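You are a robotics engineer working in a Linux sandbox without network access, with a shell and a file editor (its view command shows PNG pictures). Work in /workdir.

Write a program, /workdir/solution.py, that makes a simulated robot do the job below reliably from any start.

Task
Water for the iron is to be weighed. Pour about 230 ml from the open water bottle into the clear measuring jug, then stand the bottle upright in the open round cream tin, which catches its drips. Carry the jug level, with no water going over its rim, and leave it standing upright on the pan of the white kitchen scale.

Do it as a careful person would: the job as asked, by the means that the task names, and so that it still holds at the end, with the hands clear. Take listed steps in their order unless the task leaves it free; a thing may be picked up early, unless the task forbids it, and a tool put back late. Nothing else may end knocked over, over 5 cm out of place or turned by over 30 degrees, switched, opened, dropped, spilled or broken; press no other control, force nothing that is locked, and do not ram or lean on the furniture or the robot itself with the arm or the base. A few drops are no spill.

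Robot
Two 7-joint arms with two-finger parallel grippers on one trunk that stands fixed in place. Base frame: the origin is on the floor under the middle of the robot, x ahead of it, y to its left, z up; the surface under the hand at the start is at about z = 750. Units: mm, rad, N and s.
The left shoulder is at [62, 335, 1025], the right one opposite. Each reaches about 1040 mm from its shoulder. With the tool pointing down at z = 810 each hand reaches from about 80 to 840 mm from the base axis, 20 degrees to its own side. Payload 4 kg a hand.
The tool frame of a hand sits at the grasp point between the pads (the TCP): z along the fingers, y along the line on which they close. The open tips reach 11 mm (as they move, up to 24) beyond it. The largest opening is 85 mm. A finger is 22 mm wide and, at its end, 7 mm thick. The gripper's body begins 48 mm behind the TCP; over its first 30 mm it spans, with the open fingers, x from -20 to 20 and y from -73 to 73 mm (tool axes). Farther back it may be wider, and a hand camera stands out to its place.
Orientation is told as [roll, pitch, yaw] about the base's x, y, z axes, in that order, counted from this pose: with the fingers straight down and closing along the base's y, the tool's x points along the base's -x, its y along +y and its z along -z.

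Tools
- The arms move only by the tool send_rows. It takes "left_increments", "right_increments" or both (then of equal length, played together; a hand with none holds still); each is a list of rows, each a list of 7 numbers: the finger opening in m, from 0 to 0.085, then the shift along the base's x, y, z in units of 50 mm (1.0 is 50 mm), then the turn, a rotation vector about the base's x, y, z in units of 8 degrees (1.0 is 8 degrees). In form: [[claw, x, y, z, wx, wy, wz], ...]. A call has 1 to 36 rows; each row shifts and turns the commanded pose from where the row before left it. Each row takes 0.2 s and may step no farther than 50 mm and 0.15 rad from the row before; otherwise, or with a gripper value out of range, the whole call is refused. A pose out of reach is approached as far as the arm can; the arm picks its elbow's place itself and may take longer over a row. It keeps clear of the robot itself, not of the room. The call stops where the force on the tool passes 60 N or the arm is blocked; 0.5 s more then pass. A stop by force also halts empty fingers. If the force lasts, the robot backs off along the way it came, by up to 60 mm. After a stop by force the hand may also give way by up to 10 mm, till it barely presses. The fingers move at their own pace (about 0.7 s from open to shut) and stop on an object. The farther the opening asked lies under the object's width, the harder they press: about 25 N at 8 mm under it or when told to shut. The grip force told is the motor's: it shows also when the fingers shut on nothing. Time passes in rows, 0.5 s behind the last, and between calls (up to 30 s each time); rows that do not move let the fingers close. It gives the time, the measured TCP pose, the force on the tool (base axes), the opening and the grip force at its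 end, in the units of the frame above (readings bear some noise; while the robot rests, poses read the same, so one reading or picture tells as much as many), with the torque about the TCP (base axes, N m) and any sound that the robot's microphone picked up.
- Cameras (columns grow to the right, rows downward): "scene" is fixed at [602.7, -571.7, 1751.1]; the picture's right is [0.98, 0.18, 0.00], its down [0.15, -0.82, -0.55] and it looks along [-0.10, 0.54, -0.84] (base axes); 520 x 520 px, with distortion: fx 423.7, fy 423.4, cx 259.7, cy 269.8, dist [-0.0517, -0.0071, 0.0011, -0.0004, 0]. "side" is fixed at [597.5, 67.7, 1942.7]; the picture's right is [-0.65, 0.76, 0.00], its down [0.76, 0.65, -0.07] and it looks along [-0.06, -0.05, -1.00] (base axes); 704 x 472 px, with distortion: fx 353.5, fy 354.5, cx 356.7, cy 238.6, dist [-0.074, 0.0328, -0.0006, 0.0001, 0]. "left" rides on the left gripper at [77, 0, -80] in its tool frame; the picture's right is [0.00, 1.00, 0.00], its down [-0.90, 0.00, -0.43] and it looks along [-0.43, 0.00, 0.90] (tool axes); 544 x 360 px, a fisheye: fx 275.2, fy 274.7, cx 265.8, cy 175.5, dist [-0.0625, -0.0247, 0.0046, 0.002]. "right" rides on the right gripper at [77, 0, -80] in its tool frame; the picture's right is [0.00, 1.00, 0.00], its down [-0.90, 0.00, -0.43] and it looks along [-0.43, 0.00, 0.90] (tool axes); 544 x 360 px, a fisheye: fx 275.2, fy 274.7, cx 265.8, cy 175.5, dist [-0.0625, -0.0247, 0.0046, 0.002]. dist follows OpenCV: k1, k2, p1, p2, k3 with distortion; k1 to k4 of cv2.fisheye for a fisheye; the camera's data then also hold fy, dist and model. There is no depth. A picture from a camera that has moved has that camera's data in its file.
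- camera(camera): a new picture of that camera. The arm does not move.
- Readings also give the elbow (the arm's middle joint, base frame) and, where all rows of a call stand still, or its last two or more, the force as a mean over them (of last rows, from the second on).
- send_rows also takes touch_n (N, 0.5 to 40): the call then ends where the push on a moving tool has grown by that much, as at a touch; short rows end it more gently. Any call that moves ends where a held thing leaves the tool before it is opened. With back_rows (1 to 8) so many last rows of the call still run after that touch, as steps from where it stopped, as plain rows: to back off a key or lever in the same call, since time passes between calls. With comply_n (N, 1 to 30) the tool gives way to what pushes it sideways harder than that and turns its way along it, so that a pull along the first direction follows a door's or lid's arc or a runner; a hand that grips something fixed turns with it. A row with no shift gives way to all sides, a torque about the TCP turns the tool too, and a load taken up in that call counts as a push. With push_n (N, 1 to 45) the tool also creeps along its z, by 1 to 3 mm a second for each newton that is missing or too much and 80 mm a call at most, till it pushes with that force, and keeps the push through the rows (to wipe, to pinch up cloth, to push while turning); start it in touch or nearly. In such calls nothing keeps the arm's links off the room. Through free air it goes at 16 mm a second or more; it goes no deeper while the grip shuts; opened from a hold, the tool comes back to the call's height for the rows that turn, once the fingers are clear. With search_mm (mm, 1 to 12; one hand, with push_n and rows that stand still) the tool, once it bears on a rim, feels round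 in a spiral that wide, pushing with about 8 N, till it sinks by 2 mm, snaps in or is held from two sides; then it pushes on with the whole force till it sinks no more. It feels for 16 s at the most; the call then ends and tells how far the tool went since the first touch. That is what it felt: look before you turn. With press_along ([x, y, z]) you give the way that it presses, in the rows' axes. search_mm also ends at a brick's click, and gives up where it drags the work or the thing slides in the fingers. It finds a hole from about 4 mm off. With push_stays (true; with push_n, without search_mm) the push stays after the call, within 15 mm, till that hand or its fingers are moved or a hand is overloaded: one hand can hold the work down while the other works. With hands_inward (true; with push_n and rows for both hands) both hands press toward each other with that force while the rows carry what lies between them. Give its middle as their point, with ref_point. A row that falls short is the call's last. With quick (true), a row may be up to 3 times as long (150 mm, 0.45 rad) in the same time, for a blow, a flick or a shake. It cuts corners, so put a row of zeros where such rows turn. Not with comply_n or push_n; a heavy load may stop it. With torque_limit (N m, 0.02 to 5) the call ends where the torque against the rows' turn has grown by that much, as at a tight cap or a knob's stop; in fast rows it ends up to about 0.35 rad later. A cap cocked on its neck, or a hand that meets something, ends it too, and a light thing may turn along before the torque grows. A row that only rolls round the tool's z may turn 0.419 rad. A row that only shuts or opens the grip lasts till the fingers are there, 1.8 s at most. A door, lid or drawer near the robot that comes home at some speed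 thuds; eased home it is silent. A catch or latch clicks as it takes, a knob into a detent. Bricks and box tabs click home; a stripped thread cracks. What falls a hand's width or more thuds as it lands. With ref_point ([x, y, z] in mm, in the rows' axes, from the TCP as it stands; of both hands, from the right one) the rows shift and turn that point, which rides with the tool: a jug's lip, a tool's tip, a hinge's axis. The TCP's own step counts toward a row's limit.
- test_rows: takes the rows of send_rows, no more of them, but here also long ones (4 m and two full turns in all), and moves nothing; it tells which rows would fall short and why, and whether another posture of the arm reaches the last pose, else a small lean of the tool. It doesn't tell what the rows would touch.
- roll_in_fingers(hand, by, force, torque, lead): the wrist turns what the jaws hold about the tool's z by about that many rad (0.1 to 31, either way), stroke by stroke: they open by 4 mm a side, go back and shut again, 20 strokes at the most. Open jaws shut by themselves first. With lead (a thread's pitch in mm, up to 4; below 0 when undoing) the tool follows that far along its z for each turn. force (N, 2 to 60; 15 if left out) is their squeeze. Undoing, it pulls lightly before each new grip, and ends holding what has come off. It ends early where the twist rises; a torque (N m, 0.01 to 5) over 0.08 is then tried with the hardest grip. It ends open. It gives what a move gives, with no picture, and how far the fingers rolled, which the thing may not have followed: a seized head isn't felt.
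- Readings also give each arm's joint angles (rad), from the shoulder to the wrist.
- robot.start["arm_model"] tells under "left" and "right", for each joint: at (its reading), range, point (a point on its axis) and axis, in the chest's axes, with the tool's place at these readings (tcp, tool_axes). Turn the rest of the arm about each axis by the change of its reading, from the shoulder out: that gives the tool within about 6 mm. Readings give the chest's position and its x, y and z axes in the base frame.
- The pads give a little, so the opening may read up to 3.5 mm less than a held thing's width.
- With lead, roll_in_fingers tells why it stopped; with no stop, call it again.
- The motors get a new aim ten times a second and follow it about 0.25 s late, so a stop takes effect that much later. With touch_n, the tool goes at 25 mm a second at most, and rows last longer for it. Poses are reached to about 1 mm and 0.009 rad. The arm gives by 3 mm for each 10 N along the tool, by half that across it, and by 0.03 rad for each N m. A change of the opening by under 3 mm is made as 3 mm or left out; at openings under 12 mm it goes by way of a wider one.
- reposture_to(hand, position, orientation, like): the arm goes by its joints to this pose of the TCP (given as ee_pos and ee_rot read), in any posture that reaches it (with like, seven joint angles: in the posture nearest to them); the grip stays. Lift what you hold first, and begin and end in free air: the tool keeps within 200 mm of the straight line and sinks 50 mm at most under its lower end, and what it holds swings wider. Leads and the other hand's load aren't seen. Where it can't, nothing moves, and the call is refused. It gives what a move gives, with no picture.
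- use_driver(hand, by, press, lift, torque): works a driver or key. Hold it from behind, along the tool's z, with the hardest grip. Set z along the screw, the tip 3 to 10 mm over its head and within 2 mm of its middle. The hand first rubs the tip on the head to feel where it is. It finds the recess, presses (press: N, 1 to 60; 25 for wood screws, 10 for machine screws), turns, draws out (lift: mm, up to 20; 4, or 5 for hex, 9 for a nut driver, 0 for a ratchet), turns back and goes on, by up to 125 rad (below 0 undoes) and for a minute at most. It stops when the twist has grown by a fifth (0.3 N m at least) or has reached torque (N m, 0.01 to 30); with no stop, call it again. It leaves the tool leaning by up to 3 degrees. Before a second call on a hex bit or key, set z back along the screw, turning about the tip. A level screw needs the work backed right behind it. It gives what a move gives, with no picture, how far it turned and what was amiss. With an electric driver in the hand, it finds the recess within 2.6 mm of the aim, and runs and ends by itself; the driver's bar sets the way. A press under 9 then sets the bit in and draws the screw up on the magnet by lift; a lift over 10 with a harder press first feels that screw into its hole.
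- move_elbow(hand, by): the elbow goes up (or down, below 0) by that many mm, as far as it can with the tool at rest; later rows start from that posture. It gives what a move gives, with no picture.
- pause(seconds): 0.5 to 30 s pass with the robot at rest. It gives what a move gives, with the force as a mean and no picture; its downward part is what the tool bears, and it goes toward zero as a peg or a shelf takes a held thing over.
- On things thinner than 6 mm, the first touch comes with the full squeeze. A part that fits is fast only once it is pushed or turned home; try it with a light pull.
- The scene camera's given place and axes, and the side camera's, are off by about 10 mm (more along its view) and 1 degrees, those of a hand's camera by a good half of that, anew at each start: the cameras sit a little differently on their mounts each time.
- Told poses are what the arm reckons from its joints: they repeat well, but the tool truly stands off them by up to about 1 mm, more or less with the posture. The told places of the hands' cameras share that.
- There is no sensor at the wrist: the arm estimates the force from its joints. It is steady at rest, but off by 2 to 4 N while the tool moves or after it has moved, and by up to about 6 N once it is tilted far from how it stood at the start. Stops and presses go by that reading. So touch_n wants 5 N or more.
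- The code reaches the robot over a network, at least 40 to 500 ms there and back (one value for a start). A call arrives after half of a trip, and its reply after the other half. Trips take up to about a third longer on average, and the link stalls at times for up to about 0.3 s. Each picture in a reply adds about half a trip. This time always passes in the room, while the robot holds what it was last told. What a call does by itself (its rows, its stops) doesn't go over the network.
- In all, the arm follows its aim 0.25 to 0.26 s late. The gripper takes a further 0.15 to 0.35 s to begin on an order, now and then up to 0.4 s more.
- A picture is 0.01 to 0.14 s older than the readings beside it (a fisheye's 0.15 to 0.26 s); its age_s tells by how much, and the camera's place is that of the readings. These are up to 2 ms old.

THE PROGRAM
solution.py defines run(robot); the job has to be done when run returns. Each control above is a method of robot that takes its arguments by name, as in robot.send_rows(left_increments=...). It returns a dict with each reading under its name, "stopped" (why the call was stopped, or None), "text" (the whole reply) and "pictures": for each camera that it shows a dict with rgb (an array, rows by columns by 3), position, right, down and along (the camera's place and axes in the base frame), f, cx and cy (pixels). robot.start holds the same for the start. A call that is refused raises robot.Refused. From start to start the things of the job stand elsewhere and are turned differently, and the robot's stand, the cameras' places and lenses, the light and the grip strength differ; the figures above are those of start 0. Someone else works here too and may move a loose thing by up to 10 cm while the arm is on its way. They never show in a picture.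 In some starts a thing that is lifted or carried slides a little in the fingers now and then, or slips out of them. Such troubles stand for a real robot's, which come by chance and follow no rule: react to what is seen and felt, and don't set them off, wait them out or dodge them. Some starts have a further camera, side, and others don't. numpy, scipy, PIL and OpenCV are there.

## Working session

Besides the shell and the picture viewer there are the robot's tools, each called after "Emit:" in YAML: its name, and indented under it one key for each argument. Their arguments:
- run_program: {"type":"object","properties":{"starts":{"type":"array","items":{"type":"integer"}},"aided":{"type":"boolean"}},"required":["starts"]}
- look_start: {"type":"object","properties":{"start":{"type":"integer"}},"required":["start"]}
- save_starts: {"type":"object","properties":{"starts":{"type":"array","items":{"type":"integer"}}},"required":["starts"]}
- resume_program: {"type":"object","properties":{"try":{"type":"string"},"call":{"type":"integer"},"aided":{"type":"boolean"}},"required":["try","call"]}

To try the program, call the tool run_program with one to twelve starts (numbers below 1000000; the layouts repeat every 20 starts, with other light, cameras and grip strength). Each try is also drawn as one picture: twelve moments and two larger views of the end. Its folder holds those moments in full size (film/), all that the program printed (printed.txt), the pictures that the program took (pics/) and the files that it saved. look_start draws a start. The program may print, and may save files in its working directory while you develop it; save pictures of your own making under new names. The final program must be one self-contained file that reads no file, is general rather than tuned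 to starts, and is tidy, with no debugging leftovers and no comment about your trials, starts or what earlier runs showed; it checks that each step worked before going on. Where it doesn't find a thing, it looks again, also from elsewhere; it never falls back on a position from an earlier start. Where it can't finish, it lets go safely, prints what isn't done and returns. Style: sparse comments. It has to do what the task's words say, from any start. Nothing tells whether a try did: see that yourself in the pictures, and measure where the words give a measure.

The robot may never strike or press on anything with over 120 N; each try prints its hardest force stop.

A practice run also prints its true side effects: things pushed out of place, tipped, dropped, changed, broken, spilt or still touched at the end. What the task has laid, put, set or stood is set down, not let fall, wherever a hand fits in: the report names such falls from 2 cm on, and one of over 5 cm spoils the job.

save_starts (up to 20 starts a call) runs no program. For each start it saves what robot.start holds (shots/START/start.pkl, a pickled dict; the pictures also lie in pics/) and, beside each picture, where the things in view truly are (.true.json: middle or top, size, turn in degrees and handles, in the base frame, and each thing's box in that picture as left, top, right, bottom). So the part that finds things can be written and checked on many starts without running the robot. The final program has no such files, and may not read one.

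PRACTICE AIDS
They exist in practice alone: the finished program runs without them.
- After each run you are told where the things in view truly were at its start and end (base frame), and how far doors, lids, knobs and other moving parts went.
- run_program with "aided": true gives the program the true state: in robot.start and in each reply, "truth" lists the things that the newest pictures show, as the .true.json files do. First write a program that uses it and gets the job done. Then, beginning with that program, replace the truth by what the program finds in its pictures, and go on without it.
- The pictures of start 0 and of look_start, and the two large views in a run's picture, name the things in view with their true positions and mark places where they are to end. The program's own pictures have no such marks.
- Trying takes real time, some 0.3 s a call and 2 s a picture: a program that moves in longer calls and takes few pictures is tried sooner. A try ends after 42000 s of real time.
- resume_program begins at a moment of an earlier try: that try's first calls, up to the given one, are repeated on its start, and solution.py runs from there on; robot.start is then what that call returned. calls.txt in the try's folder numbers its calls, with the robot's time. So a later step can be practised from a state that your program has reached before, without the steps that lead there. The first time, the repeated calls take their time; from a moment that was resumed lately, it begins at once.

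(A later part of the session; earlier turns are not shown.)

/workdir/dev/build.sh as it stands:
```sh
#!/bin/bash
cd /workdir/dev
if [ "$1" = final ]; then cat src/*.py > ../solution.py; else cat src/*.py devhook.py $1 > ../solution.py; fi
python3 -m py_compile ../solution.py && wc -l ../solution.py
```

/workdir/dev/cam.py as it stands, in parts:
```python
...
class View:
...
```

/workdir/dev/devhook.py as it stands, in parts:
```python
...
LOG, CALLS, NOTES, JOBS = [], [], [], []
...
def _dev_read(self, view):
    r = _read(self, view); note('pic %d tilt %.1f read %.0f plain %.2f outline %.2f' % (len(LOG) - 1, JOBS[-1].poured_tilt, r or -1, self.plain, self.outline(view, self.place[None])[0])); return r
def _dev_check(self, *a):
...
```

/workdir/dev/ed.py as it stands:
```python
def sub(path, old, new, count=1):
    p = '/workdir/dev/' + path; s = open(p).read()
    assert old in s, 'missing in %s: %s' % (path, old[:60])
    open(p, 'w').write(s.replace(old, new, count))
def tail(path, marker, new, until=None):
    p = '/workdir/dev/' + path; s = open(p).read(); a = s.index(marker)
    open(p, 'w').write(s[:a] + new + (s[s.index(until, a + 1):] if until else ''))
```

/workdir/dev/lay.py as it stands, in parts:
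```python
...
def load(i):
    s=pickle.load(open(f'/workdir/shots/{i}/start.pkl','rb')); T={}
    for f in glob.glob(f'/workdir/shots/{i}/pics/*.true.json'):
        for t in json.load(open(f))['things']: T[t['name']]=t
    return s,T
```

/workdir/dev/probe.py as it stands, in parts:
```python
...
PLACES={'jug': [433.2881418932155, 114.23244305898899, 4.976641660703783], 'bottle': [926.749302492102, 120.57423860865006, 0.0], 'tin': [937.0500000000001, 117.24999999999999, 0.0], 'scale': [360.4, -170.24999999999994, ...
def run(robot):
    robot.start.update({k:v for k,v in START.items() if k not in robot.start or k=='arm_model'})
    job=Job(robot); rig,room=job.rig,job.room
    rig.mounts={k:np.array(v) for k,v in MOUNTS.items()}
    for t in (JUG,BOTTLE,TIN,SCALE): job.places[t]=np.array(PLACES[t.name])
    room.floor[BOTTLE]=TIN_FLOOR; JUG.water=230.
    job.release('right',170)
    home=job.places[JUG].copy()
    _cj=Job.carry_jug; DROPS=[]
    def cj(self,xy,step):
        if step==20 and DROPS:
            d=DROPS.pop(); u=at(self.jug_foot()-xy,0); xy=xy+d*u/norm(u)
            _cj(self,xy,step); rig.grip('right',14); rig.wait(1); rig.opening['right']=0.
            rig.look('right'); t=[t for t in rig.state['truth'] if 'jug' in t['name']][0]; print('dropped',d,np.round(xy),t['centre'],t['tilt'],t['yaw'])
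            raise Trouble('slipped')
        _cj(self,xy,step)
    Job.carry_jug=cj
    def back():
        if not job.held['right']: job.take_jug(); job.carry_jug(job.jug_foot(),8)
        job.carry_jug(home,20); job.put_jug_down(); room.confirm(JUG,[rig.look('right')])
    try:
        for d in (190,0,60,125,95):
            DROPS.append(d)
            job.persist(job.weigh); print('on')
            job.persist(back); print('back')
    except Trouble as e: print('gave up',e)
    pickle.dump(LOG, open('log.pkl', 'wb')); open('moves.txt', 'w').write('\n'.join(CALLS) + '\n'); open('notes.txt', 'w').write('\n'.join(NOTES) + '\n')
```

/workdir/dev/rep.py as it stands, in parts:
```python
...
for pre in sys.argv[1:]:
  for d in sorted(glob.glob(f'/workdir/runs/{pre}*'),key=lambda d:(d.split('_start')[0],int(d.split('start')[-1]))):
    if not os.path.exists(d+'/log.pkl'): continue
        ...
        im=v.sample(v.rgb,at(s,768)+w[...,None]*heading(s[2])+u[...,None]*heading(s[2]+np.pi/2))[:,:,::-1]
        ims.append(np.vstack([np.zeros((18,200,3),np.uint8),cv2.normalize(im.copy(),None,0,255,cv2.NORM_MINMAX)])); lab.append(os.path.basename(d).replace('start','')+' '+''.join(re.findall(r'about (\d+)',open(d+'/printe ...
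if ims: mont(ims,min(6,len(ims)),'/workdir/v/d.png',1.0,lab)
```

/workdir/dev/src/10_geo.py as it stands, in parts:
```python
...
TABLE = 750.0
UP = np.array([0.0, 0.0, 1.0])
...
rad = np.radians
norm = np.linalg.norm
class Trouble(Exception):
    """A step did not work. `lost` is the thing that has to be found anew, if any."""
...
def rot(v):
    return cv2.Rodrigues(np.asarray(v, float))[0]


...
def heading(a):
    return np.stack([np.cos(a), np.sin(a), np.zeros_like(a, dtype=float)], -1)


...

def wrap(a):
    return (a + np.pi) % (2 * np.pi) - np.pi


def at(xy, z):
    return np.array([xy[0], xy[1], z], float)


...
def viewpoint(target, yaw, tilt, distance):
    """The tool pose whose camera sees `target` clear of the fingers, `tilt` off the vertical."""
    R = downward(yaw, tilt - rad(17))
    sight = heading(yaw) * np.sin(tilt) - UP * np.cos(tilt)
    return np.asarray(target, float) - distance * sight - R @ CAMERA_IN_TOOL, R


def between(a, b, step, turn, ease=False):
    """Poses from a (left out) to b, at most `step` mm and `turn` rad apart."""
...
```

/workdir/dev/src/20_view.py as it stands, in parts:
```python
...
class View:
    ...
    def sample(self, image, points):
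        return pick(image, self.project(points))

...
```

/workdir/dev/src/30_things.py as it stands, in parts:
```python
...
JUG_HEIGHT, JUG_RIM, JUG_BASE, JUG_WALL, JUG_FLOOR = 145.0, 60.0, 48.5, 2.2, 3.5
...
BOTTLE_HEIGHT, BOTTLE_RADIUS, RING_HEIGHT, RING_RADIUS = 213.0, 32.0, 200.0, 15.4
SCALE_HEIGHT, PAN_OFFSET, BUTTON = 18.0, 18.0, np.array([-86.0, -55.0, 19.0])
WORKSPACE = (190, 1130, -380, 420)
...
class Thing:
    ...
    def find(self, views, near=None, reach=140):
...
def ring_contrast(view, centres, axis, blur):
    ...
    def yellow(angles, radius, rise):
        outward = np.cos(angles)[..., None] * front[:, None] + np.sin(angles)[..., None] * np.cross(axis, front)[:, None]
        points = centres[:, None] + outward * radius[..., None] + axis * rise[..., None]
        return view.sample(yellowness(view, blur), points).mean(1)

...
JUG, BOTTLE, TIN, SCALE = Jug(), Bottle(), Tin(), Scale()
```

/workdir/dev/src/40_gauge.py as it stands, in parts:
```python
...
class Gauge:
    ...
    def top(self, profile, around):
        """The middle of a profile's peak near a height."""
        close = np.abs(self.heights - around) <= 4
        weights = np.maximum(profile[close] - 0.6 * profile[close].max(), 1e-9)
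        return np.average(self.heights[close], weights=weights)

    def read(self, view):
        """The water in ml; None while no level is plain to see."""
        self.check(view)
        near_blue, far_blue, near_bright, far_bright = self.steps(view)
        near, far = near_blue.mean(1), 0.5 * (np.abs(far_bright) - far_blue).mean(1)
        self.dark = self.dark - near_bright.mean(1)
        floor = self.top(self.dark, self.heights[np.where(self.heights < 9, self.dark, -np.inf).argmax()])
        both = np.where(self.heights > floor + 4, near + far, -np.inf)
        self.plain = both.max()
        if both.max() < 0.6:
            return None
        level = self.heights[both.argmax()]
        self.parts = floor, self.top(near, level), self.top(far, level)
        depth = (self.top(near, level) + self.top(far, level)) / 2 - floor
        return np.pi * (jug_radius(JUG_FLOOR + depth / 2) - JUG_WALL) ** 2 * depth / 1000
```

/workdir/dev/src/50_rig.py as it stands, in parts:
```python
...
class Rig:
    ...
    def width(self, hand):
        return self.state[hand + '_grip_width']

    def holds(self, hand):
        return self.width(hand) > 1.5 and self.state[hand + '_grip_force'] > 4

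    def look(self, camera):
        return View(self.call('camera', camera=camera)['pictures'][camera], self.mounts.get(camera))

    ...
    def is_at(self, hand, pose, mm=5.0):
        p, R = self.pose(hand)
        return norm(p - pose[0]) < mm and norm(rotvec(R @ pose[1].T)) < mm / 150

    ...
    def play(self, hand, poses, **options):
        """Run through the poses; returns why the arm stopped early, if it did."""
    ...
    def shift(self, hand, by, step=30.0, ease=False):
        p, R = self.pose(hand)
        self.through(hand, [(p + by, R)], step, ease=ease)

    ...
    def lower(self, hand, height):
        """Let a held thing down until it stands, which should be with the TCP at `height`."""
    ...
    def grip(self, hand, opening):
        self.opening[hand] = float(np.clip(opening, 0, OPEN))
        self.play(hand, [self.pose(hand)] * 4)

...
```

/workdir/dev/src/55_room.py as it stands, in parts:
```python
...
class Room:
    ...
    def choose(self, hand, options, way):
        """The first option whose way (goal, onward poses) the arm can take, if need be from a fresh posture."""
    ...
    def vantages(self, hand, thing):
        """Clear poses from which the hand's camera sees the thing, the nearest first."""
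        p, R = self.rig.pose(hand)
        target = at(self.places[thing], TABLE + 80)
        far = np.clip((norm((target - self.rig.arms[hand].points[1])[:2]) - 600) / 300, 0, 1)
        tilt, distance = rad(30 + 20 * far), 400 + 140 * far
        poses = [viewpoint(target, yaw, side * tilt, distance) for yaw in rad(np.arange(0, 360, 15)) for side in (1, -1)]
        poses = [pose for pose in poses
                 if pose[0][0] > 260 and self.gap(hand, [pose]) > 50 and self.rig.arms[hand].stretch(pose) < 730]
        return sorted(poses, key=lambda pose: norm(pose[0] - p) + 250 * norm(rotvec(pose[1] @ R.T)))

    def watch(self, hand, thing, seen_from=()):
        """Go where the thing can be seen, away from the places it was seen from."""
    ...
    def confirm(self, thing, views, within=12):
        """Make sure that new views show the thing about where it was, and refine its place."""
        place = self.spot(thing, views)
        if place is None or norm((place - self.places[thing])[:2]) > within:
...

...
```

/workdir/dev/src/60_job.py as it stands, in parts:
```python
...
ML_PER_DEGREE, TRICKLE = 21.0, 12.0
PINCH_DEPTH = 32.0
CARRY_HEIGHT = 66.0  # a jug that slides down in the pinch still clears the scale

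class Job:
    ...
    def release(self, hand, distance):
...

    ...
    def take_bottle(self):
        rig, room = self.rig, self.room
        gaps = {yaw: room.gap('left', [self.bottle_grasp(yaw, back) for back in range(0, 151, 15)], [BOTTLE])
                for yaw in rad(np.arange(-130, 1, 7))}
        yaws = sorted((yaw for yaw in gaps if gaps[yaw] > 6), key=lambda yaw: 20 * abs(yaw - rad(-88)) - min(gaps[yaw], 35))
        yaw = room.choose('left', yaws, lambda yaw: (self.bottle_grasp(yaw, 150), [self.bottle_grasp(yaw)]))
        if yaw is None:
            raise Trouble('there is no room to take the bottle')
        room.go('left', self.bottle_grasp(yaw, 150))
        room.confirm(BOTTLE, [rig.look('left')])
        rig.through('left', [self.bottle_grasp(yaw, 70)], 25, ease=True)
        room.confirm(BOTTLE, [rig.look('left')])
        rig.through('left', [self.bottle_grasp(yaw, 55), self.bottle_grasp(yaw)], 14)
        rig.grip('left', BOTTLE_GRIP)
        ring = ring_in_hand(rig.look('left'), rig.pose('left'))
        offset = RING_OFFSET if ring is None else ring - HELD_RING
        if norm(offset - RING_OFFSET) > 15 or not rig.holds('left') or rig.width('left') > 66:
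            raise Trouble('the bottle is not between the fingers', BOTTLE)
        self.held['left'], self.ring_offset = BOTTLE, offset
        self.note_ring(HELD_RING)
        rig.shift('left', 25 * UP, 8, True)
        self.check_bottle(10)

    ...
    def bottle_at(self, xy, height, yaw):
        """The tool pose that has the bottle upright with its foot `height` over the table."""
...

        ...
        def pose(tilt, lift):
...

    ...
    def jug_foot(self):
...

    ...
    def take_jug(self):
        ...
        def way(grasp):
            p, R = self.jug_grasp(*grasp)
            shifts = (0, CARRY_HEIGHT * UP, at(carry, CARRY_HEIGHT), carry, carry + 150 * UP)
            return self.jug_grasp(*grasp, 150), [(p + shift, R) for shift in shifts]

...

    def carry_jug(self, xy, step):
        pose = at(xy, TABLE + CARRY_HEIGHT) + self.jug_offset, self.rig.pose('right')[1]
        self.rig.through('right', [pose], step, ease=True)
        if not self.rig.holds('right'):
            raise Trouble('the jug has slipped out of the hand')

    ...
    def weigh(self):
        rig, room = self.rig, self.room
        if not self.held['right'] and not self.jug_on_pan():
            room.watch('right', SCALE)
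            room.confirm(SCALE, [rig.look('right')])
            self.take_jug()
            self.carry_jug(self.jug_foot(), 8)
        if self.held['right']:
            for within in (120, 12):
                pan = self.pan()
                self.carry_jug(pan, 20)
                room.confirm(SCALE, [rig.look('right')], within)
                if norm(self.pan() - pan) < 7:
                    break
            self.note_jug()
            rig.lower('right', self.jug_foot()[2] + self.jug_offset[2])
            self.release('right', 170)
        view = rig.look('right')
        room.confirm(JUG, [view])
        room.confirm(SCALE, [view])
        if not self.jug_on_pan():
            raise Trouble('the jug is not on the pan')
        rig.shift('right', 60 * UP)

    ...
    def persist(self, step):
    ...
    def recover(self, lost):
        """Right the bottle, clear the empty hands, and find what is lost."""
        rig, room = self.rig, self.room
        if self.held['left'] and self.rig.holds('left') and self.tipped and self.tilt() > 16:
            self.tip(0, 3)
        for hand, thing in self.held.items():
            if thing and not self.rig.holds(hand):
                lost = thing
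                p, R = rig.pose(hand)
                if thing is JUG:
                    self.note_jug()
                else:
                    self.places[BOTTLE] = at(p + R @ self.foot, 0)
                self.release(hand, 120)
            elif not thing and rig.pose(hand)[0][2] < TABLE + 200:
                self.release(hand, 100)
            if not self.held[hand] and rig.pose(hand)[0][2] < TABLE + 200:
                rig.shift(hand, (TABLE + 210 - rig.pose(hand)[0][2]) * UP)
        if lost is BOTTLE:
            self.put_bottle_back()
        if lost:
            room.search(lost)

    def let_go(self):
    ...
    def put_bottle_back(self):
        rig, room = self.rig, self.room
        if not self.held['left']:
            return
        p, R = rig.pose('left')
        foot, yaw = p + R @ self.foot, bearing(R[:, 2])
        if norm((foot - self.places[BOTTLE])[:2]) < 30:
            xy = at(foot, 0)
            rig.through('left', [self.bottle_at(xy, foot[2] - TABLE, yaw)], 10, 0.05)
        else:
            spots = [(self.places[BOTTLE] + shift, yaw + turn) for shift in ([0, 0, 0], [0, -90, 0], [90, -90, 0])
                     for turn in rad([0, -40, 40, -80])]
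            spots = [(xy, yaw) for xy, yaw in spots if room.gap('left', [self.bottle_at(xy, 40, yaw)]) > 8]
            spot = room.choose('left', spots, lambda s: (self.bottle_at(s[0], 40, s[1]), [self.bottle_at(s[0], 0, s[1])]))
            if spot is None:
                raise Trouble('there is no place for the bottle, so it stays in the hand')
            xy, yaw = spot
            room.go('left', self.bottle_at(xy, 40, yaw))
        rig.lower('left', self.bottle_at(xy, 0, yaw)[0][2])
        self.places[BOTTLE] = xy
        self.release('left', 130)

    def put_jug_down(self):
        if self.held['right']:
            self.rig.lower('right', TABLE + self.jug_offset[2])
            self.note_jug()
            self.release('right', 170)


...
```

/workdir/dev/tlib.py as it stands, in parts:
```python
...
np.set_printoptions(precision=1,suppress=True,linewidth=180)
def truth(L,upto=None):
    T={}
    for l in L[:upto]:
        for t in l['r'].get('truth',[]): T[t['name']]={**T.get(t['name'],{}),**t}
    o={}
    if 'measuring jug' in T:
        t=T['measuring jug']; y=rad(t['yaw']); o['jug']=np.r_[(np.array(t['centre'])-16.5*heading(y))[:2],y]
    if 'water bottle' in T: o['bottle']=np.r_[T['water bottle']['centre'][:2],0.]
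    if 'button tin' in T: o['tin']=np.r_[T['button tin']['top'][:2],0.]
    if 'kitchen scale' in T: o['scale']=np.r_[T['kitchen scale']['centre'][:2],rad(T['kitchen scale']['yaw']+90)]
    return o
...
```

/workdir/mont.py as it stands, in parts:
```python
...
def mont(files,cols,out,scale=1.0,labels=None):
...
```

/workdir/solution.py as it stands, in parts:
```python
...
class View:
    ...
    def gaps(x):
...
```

```bash
cd /workdir/dev; cat ../runs/021_start13/moves.txt | sed 's/ el\[[^]]*\]//' | grep -n -E "carry_jug|TROUBLE|grip<cj|lower" | cut -c1-190 | head -60
```

```text
11:244.6 carry_jug<cj right p[484, 128, 929] q[0.8, 0.9, -0.1, 0.8, 0.0, 1.5, -2.1] F[-0.8, -0.3, -5.3] w3.7/38.5  
12:246.8 carry_jug<cj right p[468, 32, 930] q[0.7, 0.7, -0.1, 1.2, 0.0, 1.3, -2.0] F[-0.2, 1.2, -4.8] w3.7/38.3  
13:248.6 grip<cj right p[468, 32, 930] q[0.7, 0.7, -0.1, 1.2, 0.0, 1.3, -2.0] F[-0.8, 0.3, -0.6] w13.9/0.0  
15:      # pic 3 TROUBLE slipped
29:274.2 carry_jug<cj right p[501, 19, 929] q[0.6, 0.7, -0.1, 1.1, 0.0, 1.3, -2.0] F[-0.5, -0.1, -4.6] w4.1/38.2  
30:278.0 carry_jug<cj right p[431, -158, 929] q[0.4, 0.4, -0.1, 1.7, 0.0, 1.1, -1.8] F[-0.1, 1.6, -4.7] w3.7/38.4  
32:280.4 lower<weigh right p[430, -157, 902] q[0.4, 0.5, -0.1, 1.8, 0.0, 1.0, -1.8] F[-0.2, -0.2, -3.0] w3.7/38.0 stopped in row 7 (right hand): the force on the tool changed by as much as w
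33:281.5 lower<weigh right p[431, -157, 901] q[0.4, 0.5, -0.1, 1.8, 0.0, 1.0, -1.8] F[-0.6, 0.4, -4.0] w3.7/38.2 stopped in row 2 (right hand): the force on the tool changed by as much as wa
34:282.4 lower<weigh right p[431, -157, 901] q[0.4, 0.5, -0.1, 1.8, 0.0, 1.0, -1.8] F[0.6, 1.9, 0.9] w3.7/38.3  
46:299.7 carry_jug<cj right p[428, -157, 930] q[0.4, 0.4, -0.1, 1.7, 0.0, 1.1, -1.8] F[-0.2, -1.2, -5.7] w3.1/37.6  
47:303.1 carry_jug<cj right p[466, 23, 929] q[0.7, 0.7, -0.1, 1.2, 0.0, 1.3, -2.0] F[-0.9, -0.3, -0.3] w0.0/33.2 stopped in row 15 (right hand): the held thing left the tool; the commanded p
48:      # pic 12 TROUBLE the right hand stopped short (stopped in row 15 (right hand): the held thing left the tool; the commanded pose is now the measured one)
60:324.2 carry_jug<cj right p[490, -16, 930] q[0.6, 0.7, 0.0, 1.3, -0.0, 1.3, -1.9] F[-0.7, -0.4, -5.4] w3.1/37.6  
61:327.2 carry_jug<cj right p[488, 128, 929] q[0.8, 0.9, 0.0, 0.8, -0.1, 1.5, -2.1] F[-1.4, -0.2, -3.7] w3.1/37.7  
62:331.8 lower<put_jug_down right p[488, 128, 864] q[0.8, 1.0, 0.0, 0.9, -0.1, 1.3, -2.1] F[-1.7, 0.2, -1.3] w3.1/37.7 stopped in row 20 (right hand): the force on the tool changed by as muc
63:332.8 lower<put_jug_down right p[488, 128, 864] q[0.8, 1.0, 0.0, 0.9, -0.1, 1.3, -2.1] F[-1.5, 0.3, 1.5] w3.1/38.0  
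75:354.8 carry_jug<cj right p[379, 98, 929] q[1.0, 0.6, 0.1, 1.4, -0.0, 1.1, -2.2] F[-0.4, -1.2, -4.0] w3.7/37.9  
76:360.1 carry_jug<cj right p[324, -186, 928] q[0.7, 0.1, 0.2, 2.2, -0.0, 0.8, -1.8] F[-0.5, 2.1, -3.6] w3.7/38.0  
77:361.9 grip<cj right p[325, -186, 929] q[0.7, 0.1, 0.2, 2.2, -0.0, 0.8, -1.8] F[-0.3, 1.7, -0.5] w13.9/0.1  
79:      # pic 21 TROUBLE slipped
94:384.8 carry_jug<cj right p[435, -158, 930] q[0.8, 0.4, 0.5, 1.7, -0.2, 1.1, -1.5] F[0.6, 0.9, -5.1] w5.1/39.8  
95:390.2 carry_jug<cj right p[488, 129, 929] q[0.9, 0.9, 0.4, 0.8, -0.3, 1.5, -2.0] F[-0.1, -1.0, -3.8] w5.1/39.9  
96:394.7 lower<put_jug_down right p[488, 129, 863] q[1.0, 1.0, 0.4, 0.9, -0.4, 1.4, -1.9] F[-2.1, 0.2, -1.2] w5.1/39.5 stopped in row 20 (right hand): the force on the tool changed by as muc
97:395.7 lower<put_jug_down right p[488, 129, 863] q[1.0, 1.0, 0.4, 0.9, -0.4, 1.4, -1.9] F[-1.8, 0.2, 2.4] w5.1/40.0  
109:416.4 carry_jug<cj right p[488, 130, 929] q[0.9, 0.9, 0.4, 0.8, -0.4, 1.5, -1.9] F[-1.8, -0.6, -6.7] w4.8/39.9  
110:420.7 carry_jug<cj right p[444, -98, 929] q[0.8, 0.5, 0.5, 1.6, -0.3, 1.1, -1.6] F[0.0, 2.7, -3.2] w4.8/39.9  
111:422.5 grip<cj right p[444, -98, 929] q[0.8, 0.5, 0.5, 1.6, -0.3, 1.1, -1.6] F[0.0, 1.5, 0.2] w13.9/0.0  
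113:      # pic 31 TROUBLE slipped
127:448.0 carry_jug<cj right p[370, -164, 930] q[-1.8, -0.9, -1.3, 2.0, -1.0, 1.5, -2.9] F[-0.1, 0.7, -4.8] w4.8/39.8  
128:449.8 carry_jug<cj right p[352, -224, 929] q[-1.8, -0.9, -1.3, 2.1, -0.9, 1.4, -2.7] F[-0.7, 1.1, -4.5] w4.8/40.3  
130:454.1 lower<weigh right p[353, -225, 881] q[-1.9, -0.9, -1.4, 2.2, -1.0, 1.3, -2.6] F[-1.2, -1.1, -3.4] w4.8/40.0 stopped in row 16 (right hand): the force on the tool changed by as much
131:455.1 lower<weigh right p[353, -223, 881] q[-1.9, -0.9, -1.4, 2.2, -1.0, 1.3, -2.6] F[-0.6, -2.0, 1.8] w4.8/40.0  
143:472.3 carry_jug<cj right p[354, -224, 929] q[-1.8, -0.9, -1.3, 2.1, -0.9, 1.4, -2.7] F[0.1, 0.2, -4.7] w4.8/39.6  
144:476.1 carry_jug<cj right p[390, -40, 929] q[-1.8, -1.4, -1.0, 1.8, -1.3, 2.1, -3.1] F[-0.6, -0.3, -4.0] w3.1/37.7  right hand out of reach, approached as far as the arm can: row 15 (row 
145:      # pic 40 TROUBLE the right hand stopped short (out of reach)
146:477.1 carry_jug<cj right p[390, -39, 929] q[-1.8, -1.4, -1.0, 1.8, -1.3, 2.1, -3.1] F[-0.3, -0.7, -3.6] w3.1/37.9  right hand out of reach, approached as far as the arm can: row 2 (row 2
147:      # pic 40 TROUBLE the right hand stopped short (out of reach)
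148:478.1 carry_jug<cj right p[391, -37, 929] q[-1.8, -1.4, -1.0, 1.8, -1.3, 2.1, -3.1] F[-0.2, -0.8, -3.2] w3.1/38.3  right hand out of reach, approached as far as the arm can: row 2 (row 2
149:      # pic 40 TROUBLE the right hand stopped short (out of reach)
150:479.0 carry_jug<cj right p[391, -36, 928] q[-1.8, -1.4, -1.0, 1.8, -1.4, 2.1, -3.1] F[-0.5, -1.2, -3.8] w3.1/38.2  right hand out of reach, approached as far as the arm can: row 2 (row 2
151:      # pic 40 TROUBLE the right hand stopped short (out of reach)
152:480.0 carry_jug<cj right p[391, -34, 928] q[-1.8, -1.4, -1.0, 1.8, -1.4, 2.1, -3.1] F[-0.1, -1.3, -3.9] w3.1/37.6  right hand out of reach, approached as far as the arm can: row 2 (row 2
153:      # pic 40 TROUBLE the right hand stopped short (out of reach)
154:481.0 carry_jug<cj right p[392, -32, 928] q[-1.8, -1.4, -1.0, 1.8, -1.4, 2.0, -3.1] F[-0.6, -0.2, -4.3] w3.1/38.4  right hand out of reach, approached as far as the arm can: row 2 (row 2
155:      # pic 40 TROUBLE the right hand stopped short (out of reach)
156:482.0 carry_jug<cj right p[392, -30, 928] q[-1.8, -1.4, -1.0, 1.8, -1.4, 2.0, -3.1] F[-0.8, -0.7, -3.2] w3.1/38.1  right hand out of reach, approached as far as the arm can: row 2 (row 2
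157:      # pic 40 TROUBLE the right hand stopped short (out of reach)
158:483.0 carry_jug<cj right p[393, -28, 927] q[-1.8, -1.4, -1.0, 1.8, -1.4, 2.0, -3.1] F[-1.4, -1.1, -2.9] w3.1/37.8  right hand out of reach, approached as far as the arm can: row 2 (row 2
159:      # pic 40 TROUBLE the right hand stopped short (out of reach)
160:484.0 carry_jug<cj right p[393, -27, 927] q[-1.8, -1.4, -1.0, 1.8, -1.4, 2.0, -3.1] F[-1.0, -0.9, -2.9] w3.1/37.8  right hand out of reach, approached as far as the arm can: row 2 (row 2
161:      # pic 40 TROUBLE the right hand stopped short (out of reach)
162:484.9 carry_jug<cj right p[393, -24, 926] q[-1.8, -1.4, -1.0, 1.8, -1.4, 2.0, -3.1] F[-0.8, -1.5, -3.5] w3.1/37.2  right hand out of reach, approached as far as the arm can: row 2 (row 2
163:      # pic 40 TROUBLE the right hand stopped short (out of reach)
```

```bash
cd /workdir/dev; cat > t23.py <<'E'
exec(open('/workdir/dev/tlib.py').read())
L=pickle.load(open('/workdir/runs/021_start13/log.pkl','rb'))
ims=[];lab=[]
for n,l in enumerate(L):
    t=[t for t in l['r']['truth'] if 'jug' in t['name']]
    if not t: continue
    t=t[0]
    print(n,l['r']['t'],l['tag'][3:22],t['centre'],t['tilt'],t['yaw'],'w',l['r']['right_grip_width'])
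    if abs(t['centre'][2]-840)<2 and l['r']['right_grip_width']>50:
        v=View(l['pic'],l['mount']); s=l['places']['scale']
        u,w=np.meshgrid(np.arange(40,-40,-.4),np.arange(-68,-104,-.4))
        im=v.sample(v.rgb,at(s,768)+w[...,None]*heading(s[2])+u[...,None]*heading(s[2]+np.pi/2))[:,:,::-1]
        ims.append(np.vstack([np.zeros((18,200,3),np.uint8),im])); lab.append(str(n))
mont(ims,6,'/workdir/v/a.png',1.0,lab)
E
python3 t23.py | cut -c1-100
```

```text
0 230.5 eigh<persist [432.0, 98.0, 822.0] 0 -88.0 w 85.3
1 233.8 ake_jug<weigh<persi [432.0, 98.0, 822.0] 0 -88.0 w 85.3
2 236.0 ake_jug<weigh<persi [432.0, 98.0, 822.0] 0 -88.0 w 85.3
3 250.2 j<weigh<persist [453.0, -10.0, 822.0] 0 -60.0 w 13.9
4 256.2 earch<recover<persi [453.0, -10.0, 822.0] 0 -60.0 w 85.3
5 258.4 earch<recover<persi [453.0, -10.0, 822.0] 0 -60.0 w 85.3
6 260.6 eigh<persist [453.0, -10.0, 822.0] 0 -60.0 w 85.3
7 263.7 ake_jug<weigh<persi [453.0, -10.0, 822.0] 0 -60.0 w 85.3
8 266.5 ake_jug<weigh<persi [453.0, -10.0, 822.0] 0 -60.0 w 85.3
9 278.0 eigh<persist [383.0, -184.0, 868.0] 2 -63.0 w 3.7
10 288.1 weigh<persist [382.0, -185.0, 840.0] 0 -63.0 w 84.7
11 290.8 take_jug<back<persi [382.0, -185.0, 840.0] 0 -63.0 w 84.7
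12 292.9 take_jug<back<persi [382.0, -185.0, 840.0] 0 -63.0 w 84.7
13 309.2 search<recover<pers [451.0, -35.0, 822.0] 0 -19.0 w 85.3
14 311.5 search<recover<pers [451.0, -35.0, 822.0] 0 -19.0 w 85.3
15 314.1 take_jug<back<persi [451.0, -35.0, 822.0] 0 -19.0 w 85.3
16 316.2 take_jug<back<persi [451.0, -35.0, 822.0] 0 -19.0 w 85.3
17 338.9 back<persist [448.0, 108.0, 822.0] 0 -19.0 w 85.3
18 341.6 weigh<persist [448.0, 108.0, 822.0] 0 -19.0 w 85.3
19 344.0 take_jug<weigh<pers [448.0, 108.0, 822.0] 0 -19.0 w 85.3
20 346.1 take_jug<weigh<pers [448.0, 108.0, 822.0] 0 -19.0 w 85.3
21 363.5 cj<weigh<persist [395.0, -181.0, 840.0] 0 -33.0 w 13.9
22 369.6 search<recover<pers [395.0, -181.0, 840.0] 0 -33.0 w 85.3
23 371.8 search<recover<pers [395.0, -181.0, 840.0] 0 -33.0 w 85.3
24 371.8 weigh<persist [395.0, -181.0, 840.0] 0 -33.0 w 85.3
25 375.8 take_jug<back<persi [395.0, -181.0, 840.0] 0 -33.0 w 85.3
26 377.8 take_jug<back<persi [395.0, -181.0, 840.0] 0 -33.0 w 85.3
27 401.1 back<persist [447.0, 106.0, 822.0] 0 -32.0 w 85.3
28 403.7 weigh<persist [447.0, 106.0, 822.0] 0 -32.0 w 85.3
29 406.3 take_jug<weigh<pers [447.0, 106.0, 822.0] 0 -32.0 w 85.3
30 408.4 take_jug<weigh<pers [447.0, 106.0, 822.0] 0 -32.0 w 85.3
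31 424.1 cj<weigh<persist [404.0, -118.0, 840.0] 0 -26.0 w 13.9
32 430.2 search<recover<pers [404.0, -118.0, 840.0] 0 -26.0 w 85.3
33 432.4 search<recover<pers [404.0, -118.0, 840.0] 0 -26.0 w 85.3
34 434.0 weigh<persist [404.0, -118.0, 840.0] 0 -26.0 w 84.7
35 439.0 take_jug<weigh<pers [404.0, -118.0, 840.0] 0 -26.0 w 85.3
36 441.0 take_jug<weigh<pers [404.0, -118.0, 840.0] 0 -26.0 w 85.3
37 449.8 weigh<persist [387.0, -180.0, 888.0] 0 -27.0 w 4.8
38 460.7 weigh<persist [387.0, -179.0, 840.0] 0 -27.0 w 85.3
39 463.2 take_jug<back<persi [387.0, -179.0, 840.0] 0 -27.0 w 85.3
40 465.2 take_jug<back<persi [387.0, -179.0, 840.0] 0 -27.0 w 85.3
```

View /workdir/v/a.png

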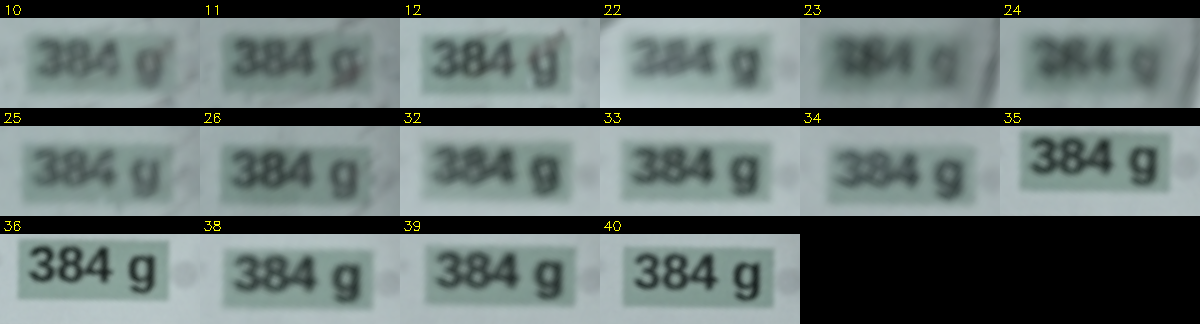

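```bash
cd /workdir/dev; python3 - <<'E'
exec(open('ed.py').read())
f='src/60_job.py'
sub(f,"PINCH_DEPTH = 32.0\nCARRY_HEIGHT = 66.0  # a jug that slides down in the pinch still clears the scale",
"PINCH_DEPTH = 32.0\nOVER_TABLE, OVER_SCALE = 40.0, 64.0  # so low that a jug that slides down lands before it leaves the pinch")
sub(f,"shifts = (0, CARRY_HEIGHT * UP, at(carry, CARRY_HEIGHT), carry, carry + 150 * UP)","shifts = (0, OVER_TABLE * UP, at(carry, OVER_SCALE), carry, carry + 150 * UP)")
s=open(f).read()
a=s.index("    def carry_jug(self, xy, step):"); b=s.index("        view = rig.look('right')\n        room.confirm(JUG, [view])")
s=s[:a]+'''    def off_scale(self, xy):
        """How far a point lies outside the scale's outline; below zero, inside it."""
        offset = at(xy - self.places[SCALE], 0) @ rot(UP * self.places[SCALE][2])
        return (np.abs(offset[:2]) - SCALE_HALF_SIZE).max()

    def carry_jug(self, xy, height, step, **guard):
        rig = self.rig
        goal = at(xy, TABLE + height) + self.jug_offset, rig.pose('right')[1]
        stopped = rig.play('right', between(rig.pose('right'), goal, step, 0.1, ease=not guard), **guard)
        if not rig.holds('right'):
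            raise Trouble('the jug has slipped out of the hand')
        if stopped or not rig.is_at('right', goal, 8):
            raise Trouble('the jug is held up on its way', JUG)

    def bring_jug(self):
        """Lift the jug, carry it low over the table, and raise it just before the scale."""
        way = np.linspace(self.jug_foot(), self.pan(), 60)
        over_table = [xy for xy in way if self.off_scale(xy) > JUG_RIM + 8]
        if len(over_table) > 3:
            self.carry_jug(way[0], OVER_TABLE, 8)
            self.carry_jug(over_table[-1], OVER_TABLE, 15, touch_n=7)
        self.carry_jug(self.rig.pose('right')[0] - self.jug_offset, OVER_SCALE, 8)

    def note_jug(self):
        """Take the jug to be standing under the right hand."""
        self.places[JUG] = at(self.rig.pose('right')[0] - self.jug_offset, self.places[JUG][2])
        self.room.floor[JUG] = SCALE_HEIGHT if self.off_scale(self.places[JUG]) < 0 else 0.0

    def put_jug_down(self):
        """Stand the jug where it hangs or, if that is on the scale's edge, where it was taken."""
        if not self.held['right']:
            return
        if -25 < self.off_scale(self.rig.pose('right')[0] - self.jug_offset) < JUG_BASE + 5:
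            self.carry_jug(self.places[JUG], OVER_SCALE, 20)
        self.note_jug()
        self.rig.lower('right', self.jug_foot()[2] + self.jug_offset[2])
        self.release('right', 170)

    def jug_on_pan(self):
        return self.room.floor[JUG] > 0 and norm((self.jug_foot() - self.pan())[:2]) < 18

    def weigh(self):
        rig, room = self.rig, self.room
        if not self.held['right'] and not self.jug_on_pan():
            room.watch('right', SCALE)
            room.confirm(SCALE, [rig.look('right')])
            self.take_jug()
            self.bring_jug()
        if self.held['right']:
            for within in (120, 12):
                pan = self.pan()
                self.carry_jug(pan, OVER_SCALE, 20)
                room.confirm(SCALE, [rig.look('right')], within)
                if norm(self.pan() - pan) < 7:
                    break
            self.put_jug_down()
'''+s[b:]
a=s.index("    def put_jug_down(self):\n        if self.held['right']:"); b=s.index("\ndef run(robot):")
s=s[:a].rstrip('\n')+'\n\n'+s[b:]
s=s.replace("""        if lost is BOTTLE:
            self.put_bottle_back()
""","""        if lost is BOTTLE:
            self.put_bottle_back()
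        if lost is JUG:
            self.put_jug_down()
""")
open(f,'w').write(s)
sub('src/30_things.py',"SCALE_HEIGHT, PAN_OFFSET, BUTTON = 18.0, 18.0, np.array([-86.0, -55.0, 19.0])","SCALE_HEIGHT, SCALE_HALF_SIZE = 18.0, (110.0, 85.0)\nPAN_OFFSET, BUTTON = 18.0, np.array([-86.0, -55.0, 19.0])")
p=open('probe_job.py').read()
a=p.index("    _cj=Job.carry_jug")
p=p[:a]+'''    _cj=Job.carry_jug; TODO=[]
    def jug():
        rig.look('right'); t=[t for t in rig.state['truth'] if 'jug' in t['name']][0]; return t
    def cj(self,xy,height,step,**g):
        if g and TODO:
            TODO.pop(); z=rig.pose('right')[0][2]
            rig.lower('right',z-OVER_TABLE); rig.grip('right',20); rig.shift('right',(z-rig.pose('right')[0][2])*UP); rig.grip('right',0); print('slid to table',end=' ')
        try: _cj(self,xy,height,step,**g)
        finally:
            t=jug(); print('(%.0f %d w%.1f F%s)'%(rig.pose('right')[0][2]-t['centre'][2]-72.5+PINCH_DEPTH,t['tilt'],rig.width('right'),rig.state['right_force']),end=' ')
    Job.carry_jug=cj
    def back():
        if not job.held['right']: job.take_jug(); _cj(job,job.jug_foot(),OVER_SCALE,8)
        _cj(job,home,OVER_SCALE,20); job.put_jug_down(); room.confirm(JUG,[rig.look('right')])
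    try:
        for i in range(4):
            if i%2==0: TODO.append(1)
            job.persist(job.weigh); print('on')
            if i<3: job.persist(back); print('back')
    except Trouble as e: print('gave up',e)
    pickle.dump(LOG, open('log.pkl', 'wb')); open('moves.txt', 'w').write('\\n'.join(CALLS) + '\\n'); open('notes.txt', 'w').write('\\n'.join(NOTES) + '\\n')
'''
open('probe.py','w').write(p)
E
./build.sh probe.py
```

```text
1415 ../solution.py
```

Emit:
resume_program:
  try: "015_start13"
  call: 150
  aided: true

```text
start 13: the program ran to its end; ended at 540 s after 208 calls; force stops 0; side effects: none; picture: runs/022_start13/film.png
truly, at the start (base frame, mm): water bottle middle [586.0, 62.0, 856.0], turned -13.0 degrees; measuring jug middle [450.0, 98.0, 822.0], turned -75.0 degrees; button tin top [940.0, 118.0, 754.0], turned -85.0 degrees; kitchen scale pan top [378.0, -170.0, 768.0], turned -90.0 degrees; kitchen scale middle [360.0, -170.0, 759.0], turned -90.0 degrees; kitchen scale tare button middle [274.0, -225.0, 769.0], slid to -0.0 (shut 0.0, open 2.0)
truly, at the end (base frame, mm): water bottle middle [929.0, 121.0, 860.0], turned 91.0 degrees; measuring jug middle [374.0, -185.0, 840.0], turned -105.0 degrees; button tin top [940.0, 118.0, 754.0], turned -85.0 degrees; kitchen scale pan top [378.0, -170.0, 768.0], turned -90.0 degrees; kitchen scale tare button middle [274.0, -225.0, 769.0], slid to -0.0 (shut 0.0, open 2.0); kitchen scale middle [360.0, -170.0, 759.0], turned -90.0 degrees
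truly, parts that move: kitchen scale tare button slides from 0 (shut) to 2 (open) mm: -0 at the start, -0 to -0 on the way, -0 at the end; iron filler flap turns from 0 (shut) to 100 (open) degrees: -0 at the start, -0 to -0 on the way, -0 at the end
(-0 0 w4.1 F[-2.2, 1.0, -4.5]) slid to table (37 0 w3.7 F[-1.3, 1.2, -3.7]) (37 0 w3.7 F[0.0, 0.1, -4.6]) (37 0 w3.7 F[-0.7, 2.2, -4.7]) on
back
(-0 0 w5.1 F[-0.3, 0.0, -4.5]) (-1 0 w5.1 F[0.2, -0.1, -4.5]) (-0 0 w5.1 F[-0.9, -0.5, -5.5]) (-0 0 w5.1 F[0.4, 0.9, -3.7]) on
back
(8 0 w5.1 F[-0.8, 0.6, -5.4]) slid to table trouble: the jug is held up on its way
(40 0 w4.8 F[-1.2, -0.8, 1.3]) (-0 0 w4.8 F[-0.5, 0.4, -5.3]) (-0 0 w4.8 F[-0.2, 0.7, -3.9]) (-0 0 w4.8 F[-1.2, -0.3, -5.3]) (-1 0 w4.8 F[0.1, 1.5, -3.7]) on
back
(10 0 w3.1 F[-0.5, -1.0, -4.5]) trouble: the jug is held up on its way
(39 0 w3.1 F[-1.2, -1.9, -0.5]) (0 1 w5.1 F[1.1, -0.3, -5.4]) (-0 0 w5.1 F[-0.4, 1.4, -3.7]) (-0 0 w5.1 F[-0.9, 1.0, -4.8]) (-1 1 w5.1 F[0.3, 0.7, -4.2]) on
```

```bash
cd /workdir/dev; python3 - <<'E'
exec(open('ed.py').read())
sub('src/40_gauge.py',"        self.plain = both.max()\n","")
sub('src/40_gauge.py',"        self.parts = floor, self.top(near, level), self.top(far, level)\n","")
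sub('devhook.py',"r or -1, self.plain,","r or -1, 0,")
for f in ('src/30_things.py',):
    s=open(f).read().rstrip('\n')+'\n'; open(f,'w').write(s)
E
./build.sh final; cd ..; awk 'length>120{print FILENAME": "FNR": "length}' solution.py; grep -n "#" solution.py; python3 - <<'E'
import ast,re
s=open('/workdir/solution.py').read(); t=ast.parse(s)
names=set()
for n in ast.walk(t):
    if isinstance(n,(ast.FunctionDef,ast.ClassDef)): names.add(n.name)
    if isinstance(n,ast.Name) and isinstance(n.ctx,ast.Store): names.add(n.id)
    if isinstance(n,ast.Attribute) and isinstance(n.ctx,ast.Store): names.add(n.attr)
print('once:',[n for n in names if len(re.findall(r'\b'+n+r'\b',s))<2])
print(re.findall(r'open\(|pickle|truth|import \w+',s)); print(s.count('\n\n\n\n'))
E
ls runs/022_start13/pics | tail -4; cat runs/022_start13/pics/$(ls runs/022_start13/pics | grep json | tail -1) | head -c 600
```

```text
1321 ../solution.py
solution.py: 524: 121
solution.py: 858: 121
solution.py: 961: 124
solution.py: 1300: 122
31:# Geometry
143:# Cameras
325:# The things: their shapes, and finding them in pictures
400:    posts = ()  # upright cylinders that enclose it: (offset along the yaw, radius, height)
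554:# The bottle in the hand, and the water in the jug
559:RING_OFFSET = np.array([0.0, 0.0, 9.0])  # the pads' middle lies beyond the TCP
641:# Robot
755:# Keeping clear of things
850:    # Looking
904:# The job
916:OVER_TABLE, OVER_SCALE = 40.0, 64.0  # so low that a jug that slides down lands before it leaves the pinch
926:        self.onsets = []  # for each level reading, the tilt at which the flow would have begun
951:    # The bottle in the left hand
1003:    # Pouring
1092:    # The bottle into the tin
1134:    # The jug onto the scale
1240:    # When something goes wrong
once: ['wrap']
['import copy', 'import cv2', 'import numpy', 'import least_squares', 'import Rotation']
0
395_right.json
395_right.png
401_right.json
401_right.png
{"position": [281.9, -220.3, 1128.7], "right": [-0.9436, 0.3212, -0.0802], "down": [0.2583, 0.8658, 0.4286], "along": [0.2071, 0.3836, -0.8999], "f": 275.2, "cx": 265.8, "cy": 175.5, "fy": 274.7, "dist": [-0.0625, -0.0247, 0.0046, 0.002], "model": "fisheye", "age_s": 0.205}
```

```bash
cd /workdir/dev; python3 - <<'E'
exec(open('ed.py').read())
sub('src/10_geo.py','''def wrap(a):
    return (a + np.pi) % (2 * np.pi) - np.pi


''','')
s=open('tlib.py').read()
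if 'def wrap' not in s: open('tlib.py','w').write(s.replace("def truth(","def wrap(a): return (a+np.pi)%(2*np.pi)-np.pi\ndef truth(",1))
sub('src/30_things.py',"""        outward = np.cos(angles)[..., None] * front[:, None] + np.sin(angles)[..., None] * np.cross(axis, front)[:, None]
""","""        angles = angles[..., None]
        outward = np.cos(angles) * front[:, None] + np.sin(angles) * np.cross(axis, front)[:, None]
""")
sub('src/55_room.py',"""        poses = [viewpoint(target, yaw, side * tilt, distance) for yaw in rad(np.arange(0, 360, 15)) for side in (1, -1)]
""","""        poses = [viewpoint(target, yaw, side * tilt, distance)
                 for yaw in rad(np.arange(0, 360, 15)) for side in (1, -1)]
""")
sub('src/60_job.py',"""        yaws = sorted((yaw for yaw in gaps if gaps[yaw] > 6), key=lambda yaw: 20 * abs(yaw - rad(-88)) - min(gaps[yaw], 35))
""","""        yaws = [yaw for yaw in gaps if gaps[yaw] > 6]
        yaws.sort(key=lambda yaw: 20 * abs(yaw - rad(-88)) - min(gaps[yaw], 35))
""")
sub('src/60_job.py',"""            spot = room.choose('left', spots, lambda s: (self.bottle_at(s[0], 40, s[1]), [self.bottle_at(s[0], 0, s[1])]))
""","""            spot = room.choose('left', spots, lambda s: (self.bottle_at(s[0], 40, s[1]),
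                                                         [self.bottle_at(s[0], 0, s[1])]))
""")
E
cat > fin.py <<'E'
"""fin.py PREFIX...: for final-build runs, the last right picture and its display crop -> v/d.png"""
exec(open('/workdir/dev/tlib.py').read())
import json
ims=[];lab=[]
for pre in sys.argv[1:]:
  for d in sorted(glob.glob(f'/workdir/runs/{pre}*'),key=lambda d:(d.split('_start')[0],int(d.split('start')[-1]))):
    P=sorted(glob.glob(d+'/pics/*_right.png')); C=open(d+'/calls.txt').read().split('\n')
    print(os.path.basename(d),'pics',len(glob.glob(d+'/pics/*.png')),C[-2],'|',open(d+'/printed.txt').read().strip()[:200])
    pic=json.load(open(P[-1][:-4]+'.json')); pic['rgb']=cv2.imread(P[-1])[:,:,::-1]; v=View(pic)
    s=SCALE.find([v],np.array([360,-120,0.]),200)
    if s is None: im=np.zeros((90,200,3),np.uint8)
    else:
        u,w=np.meshgrid(np.arange(40,-40,-.4),np.arange(-68,-104,-.4))
        im=v.sample(v.rgb,at(s,768)+w[...,None]*heading(s[2])+u[...,None]*heading(s[2]+np.pi/2))[:,:,::-1]
    ims.append(np.vstack([np.zeros((18,200,3),np.uint8),cv2.normalize(im.copy(),None,0,255,cv2.NORM_MINMAX),cv2.resize(pic['rgb'][:,:,::-1],(200,132),interpolation=cv2.INTER_AREA)])); lab.append(os.path.basename(d).replace('start',''))
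mont(ims,min(6,len(ims)),'/workdir/v/d.png',1.0,lab)
E
./build.sh final; cp ../solution.py final_v1.py
```

```text
1321 ../solution.py
```

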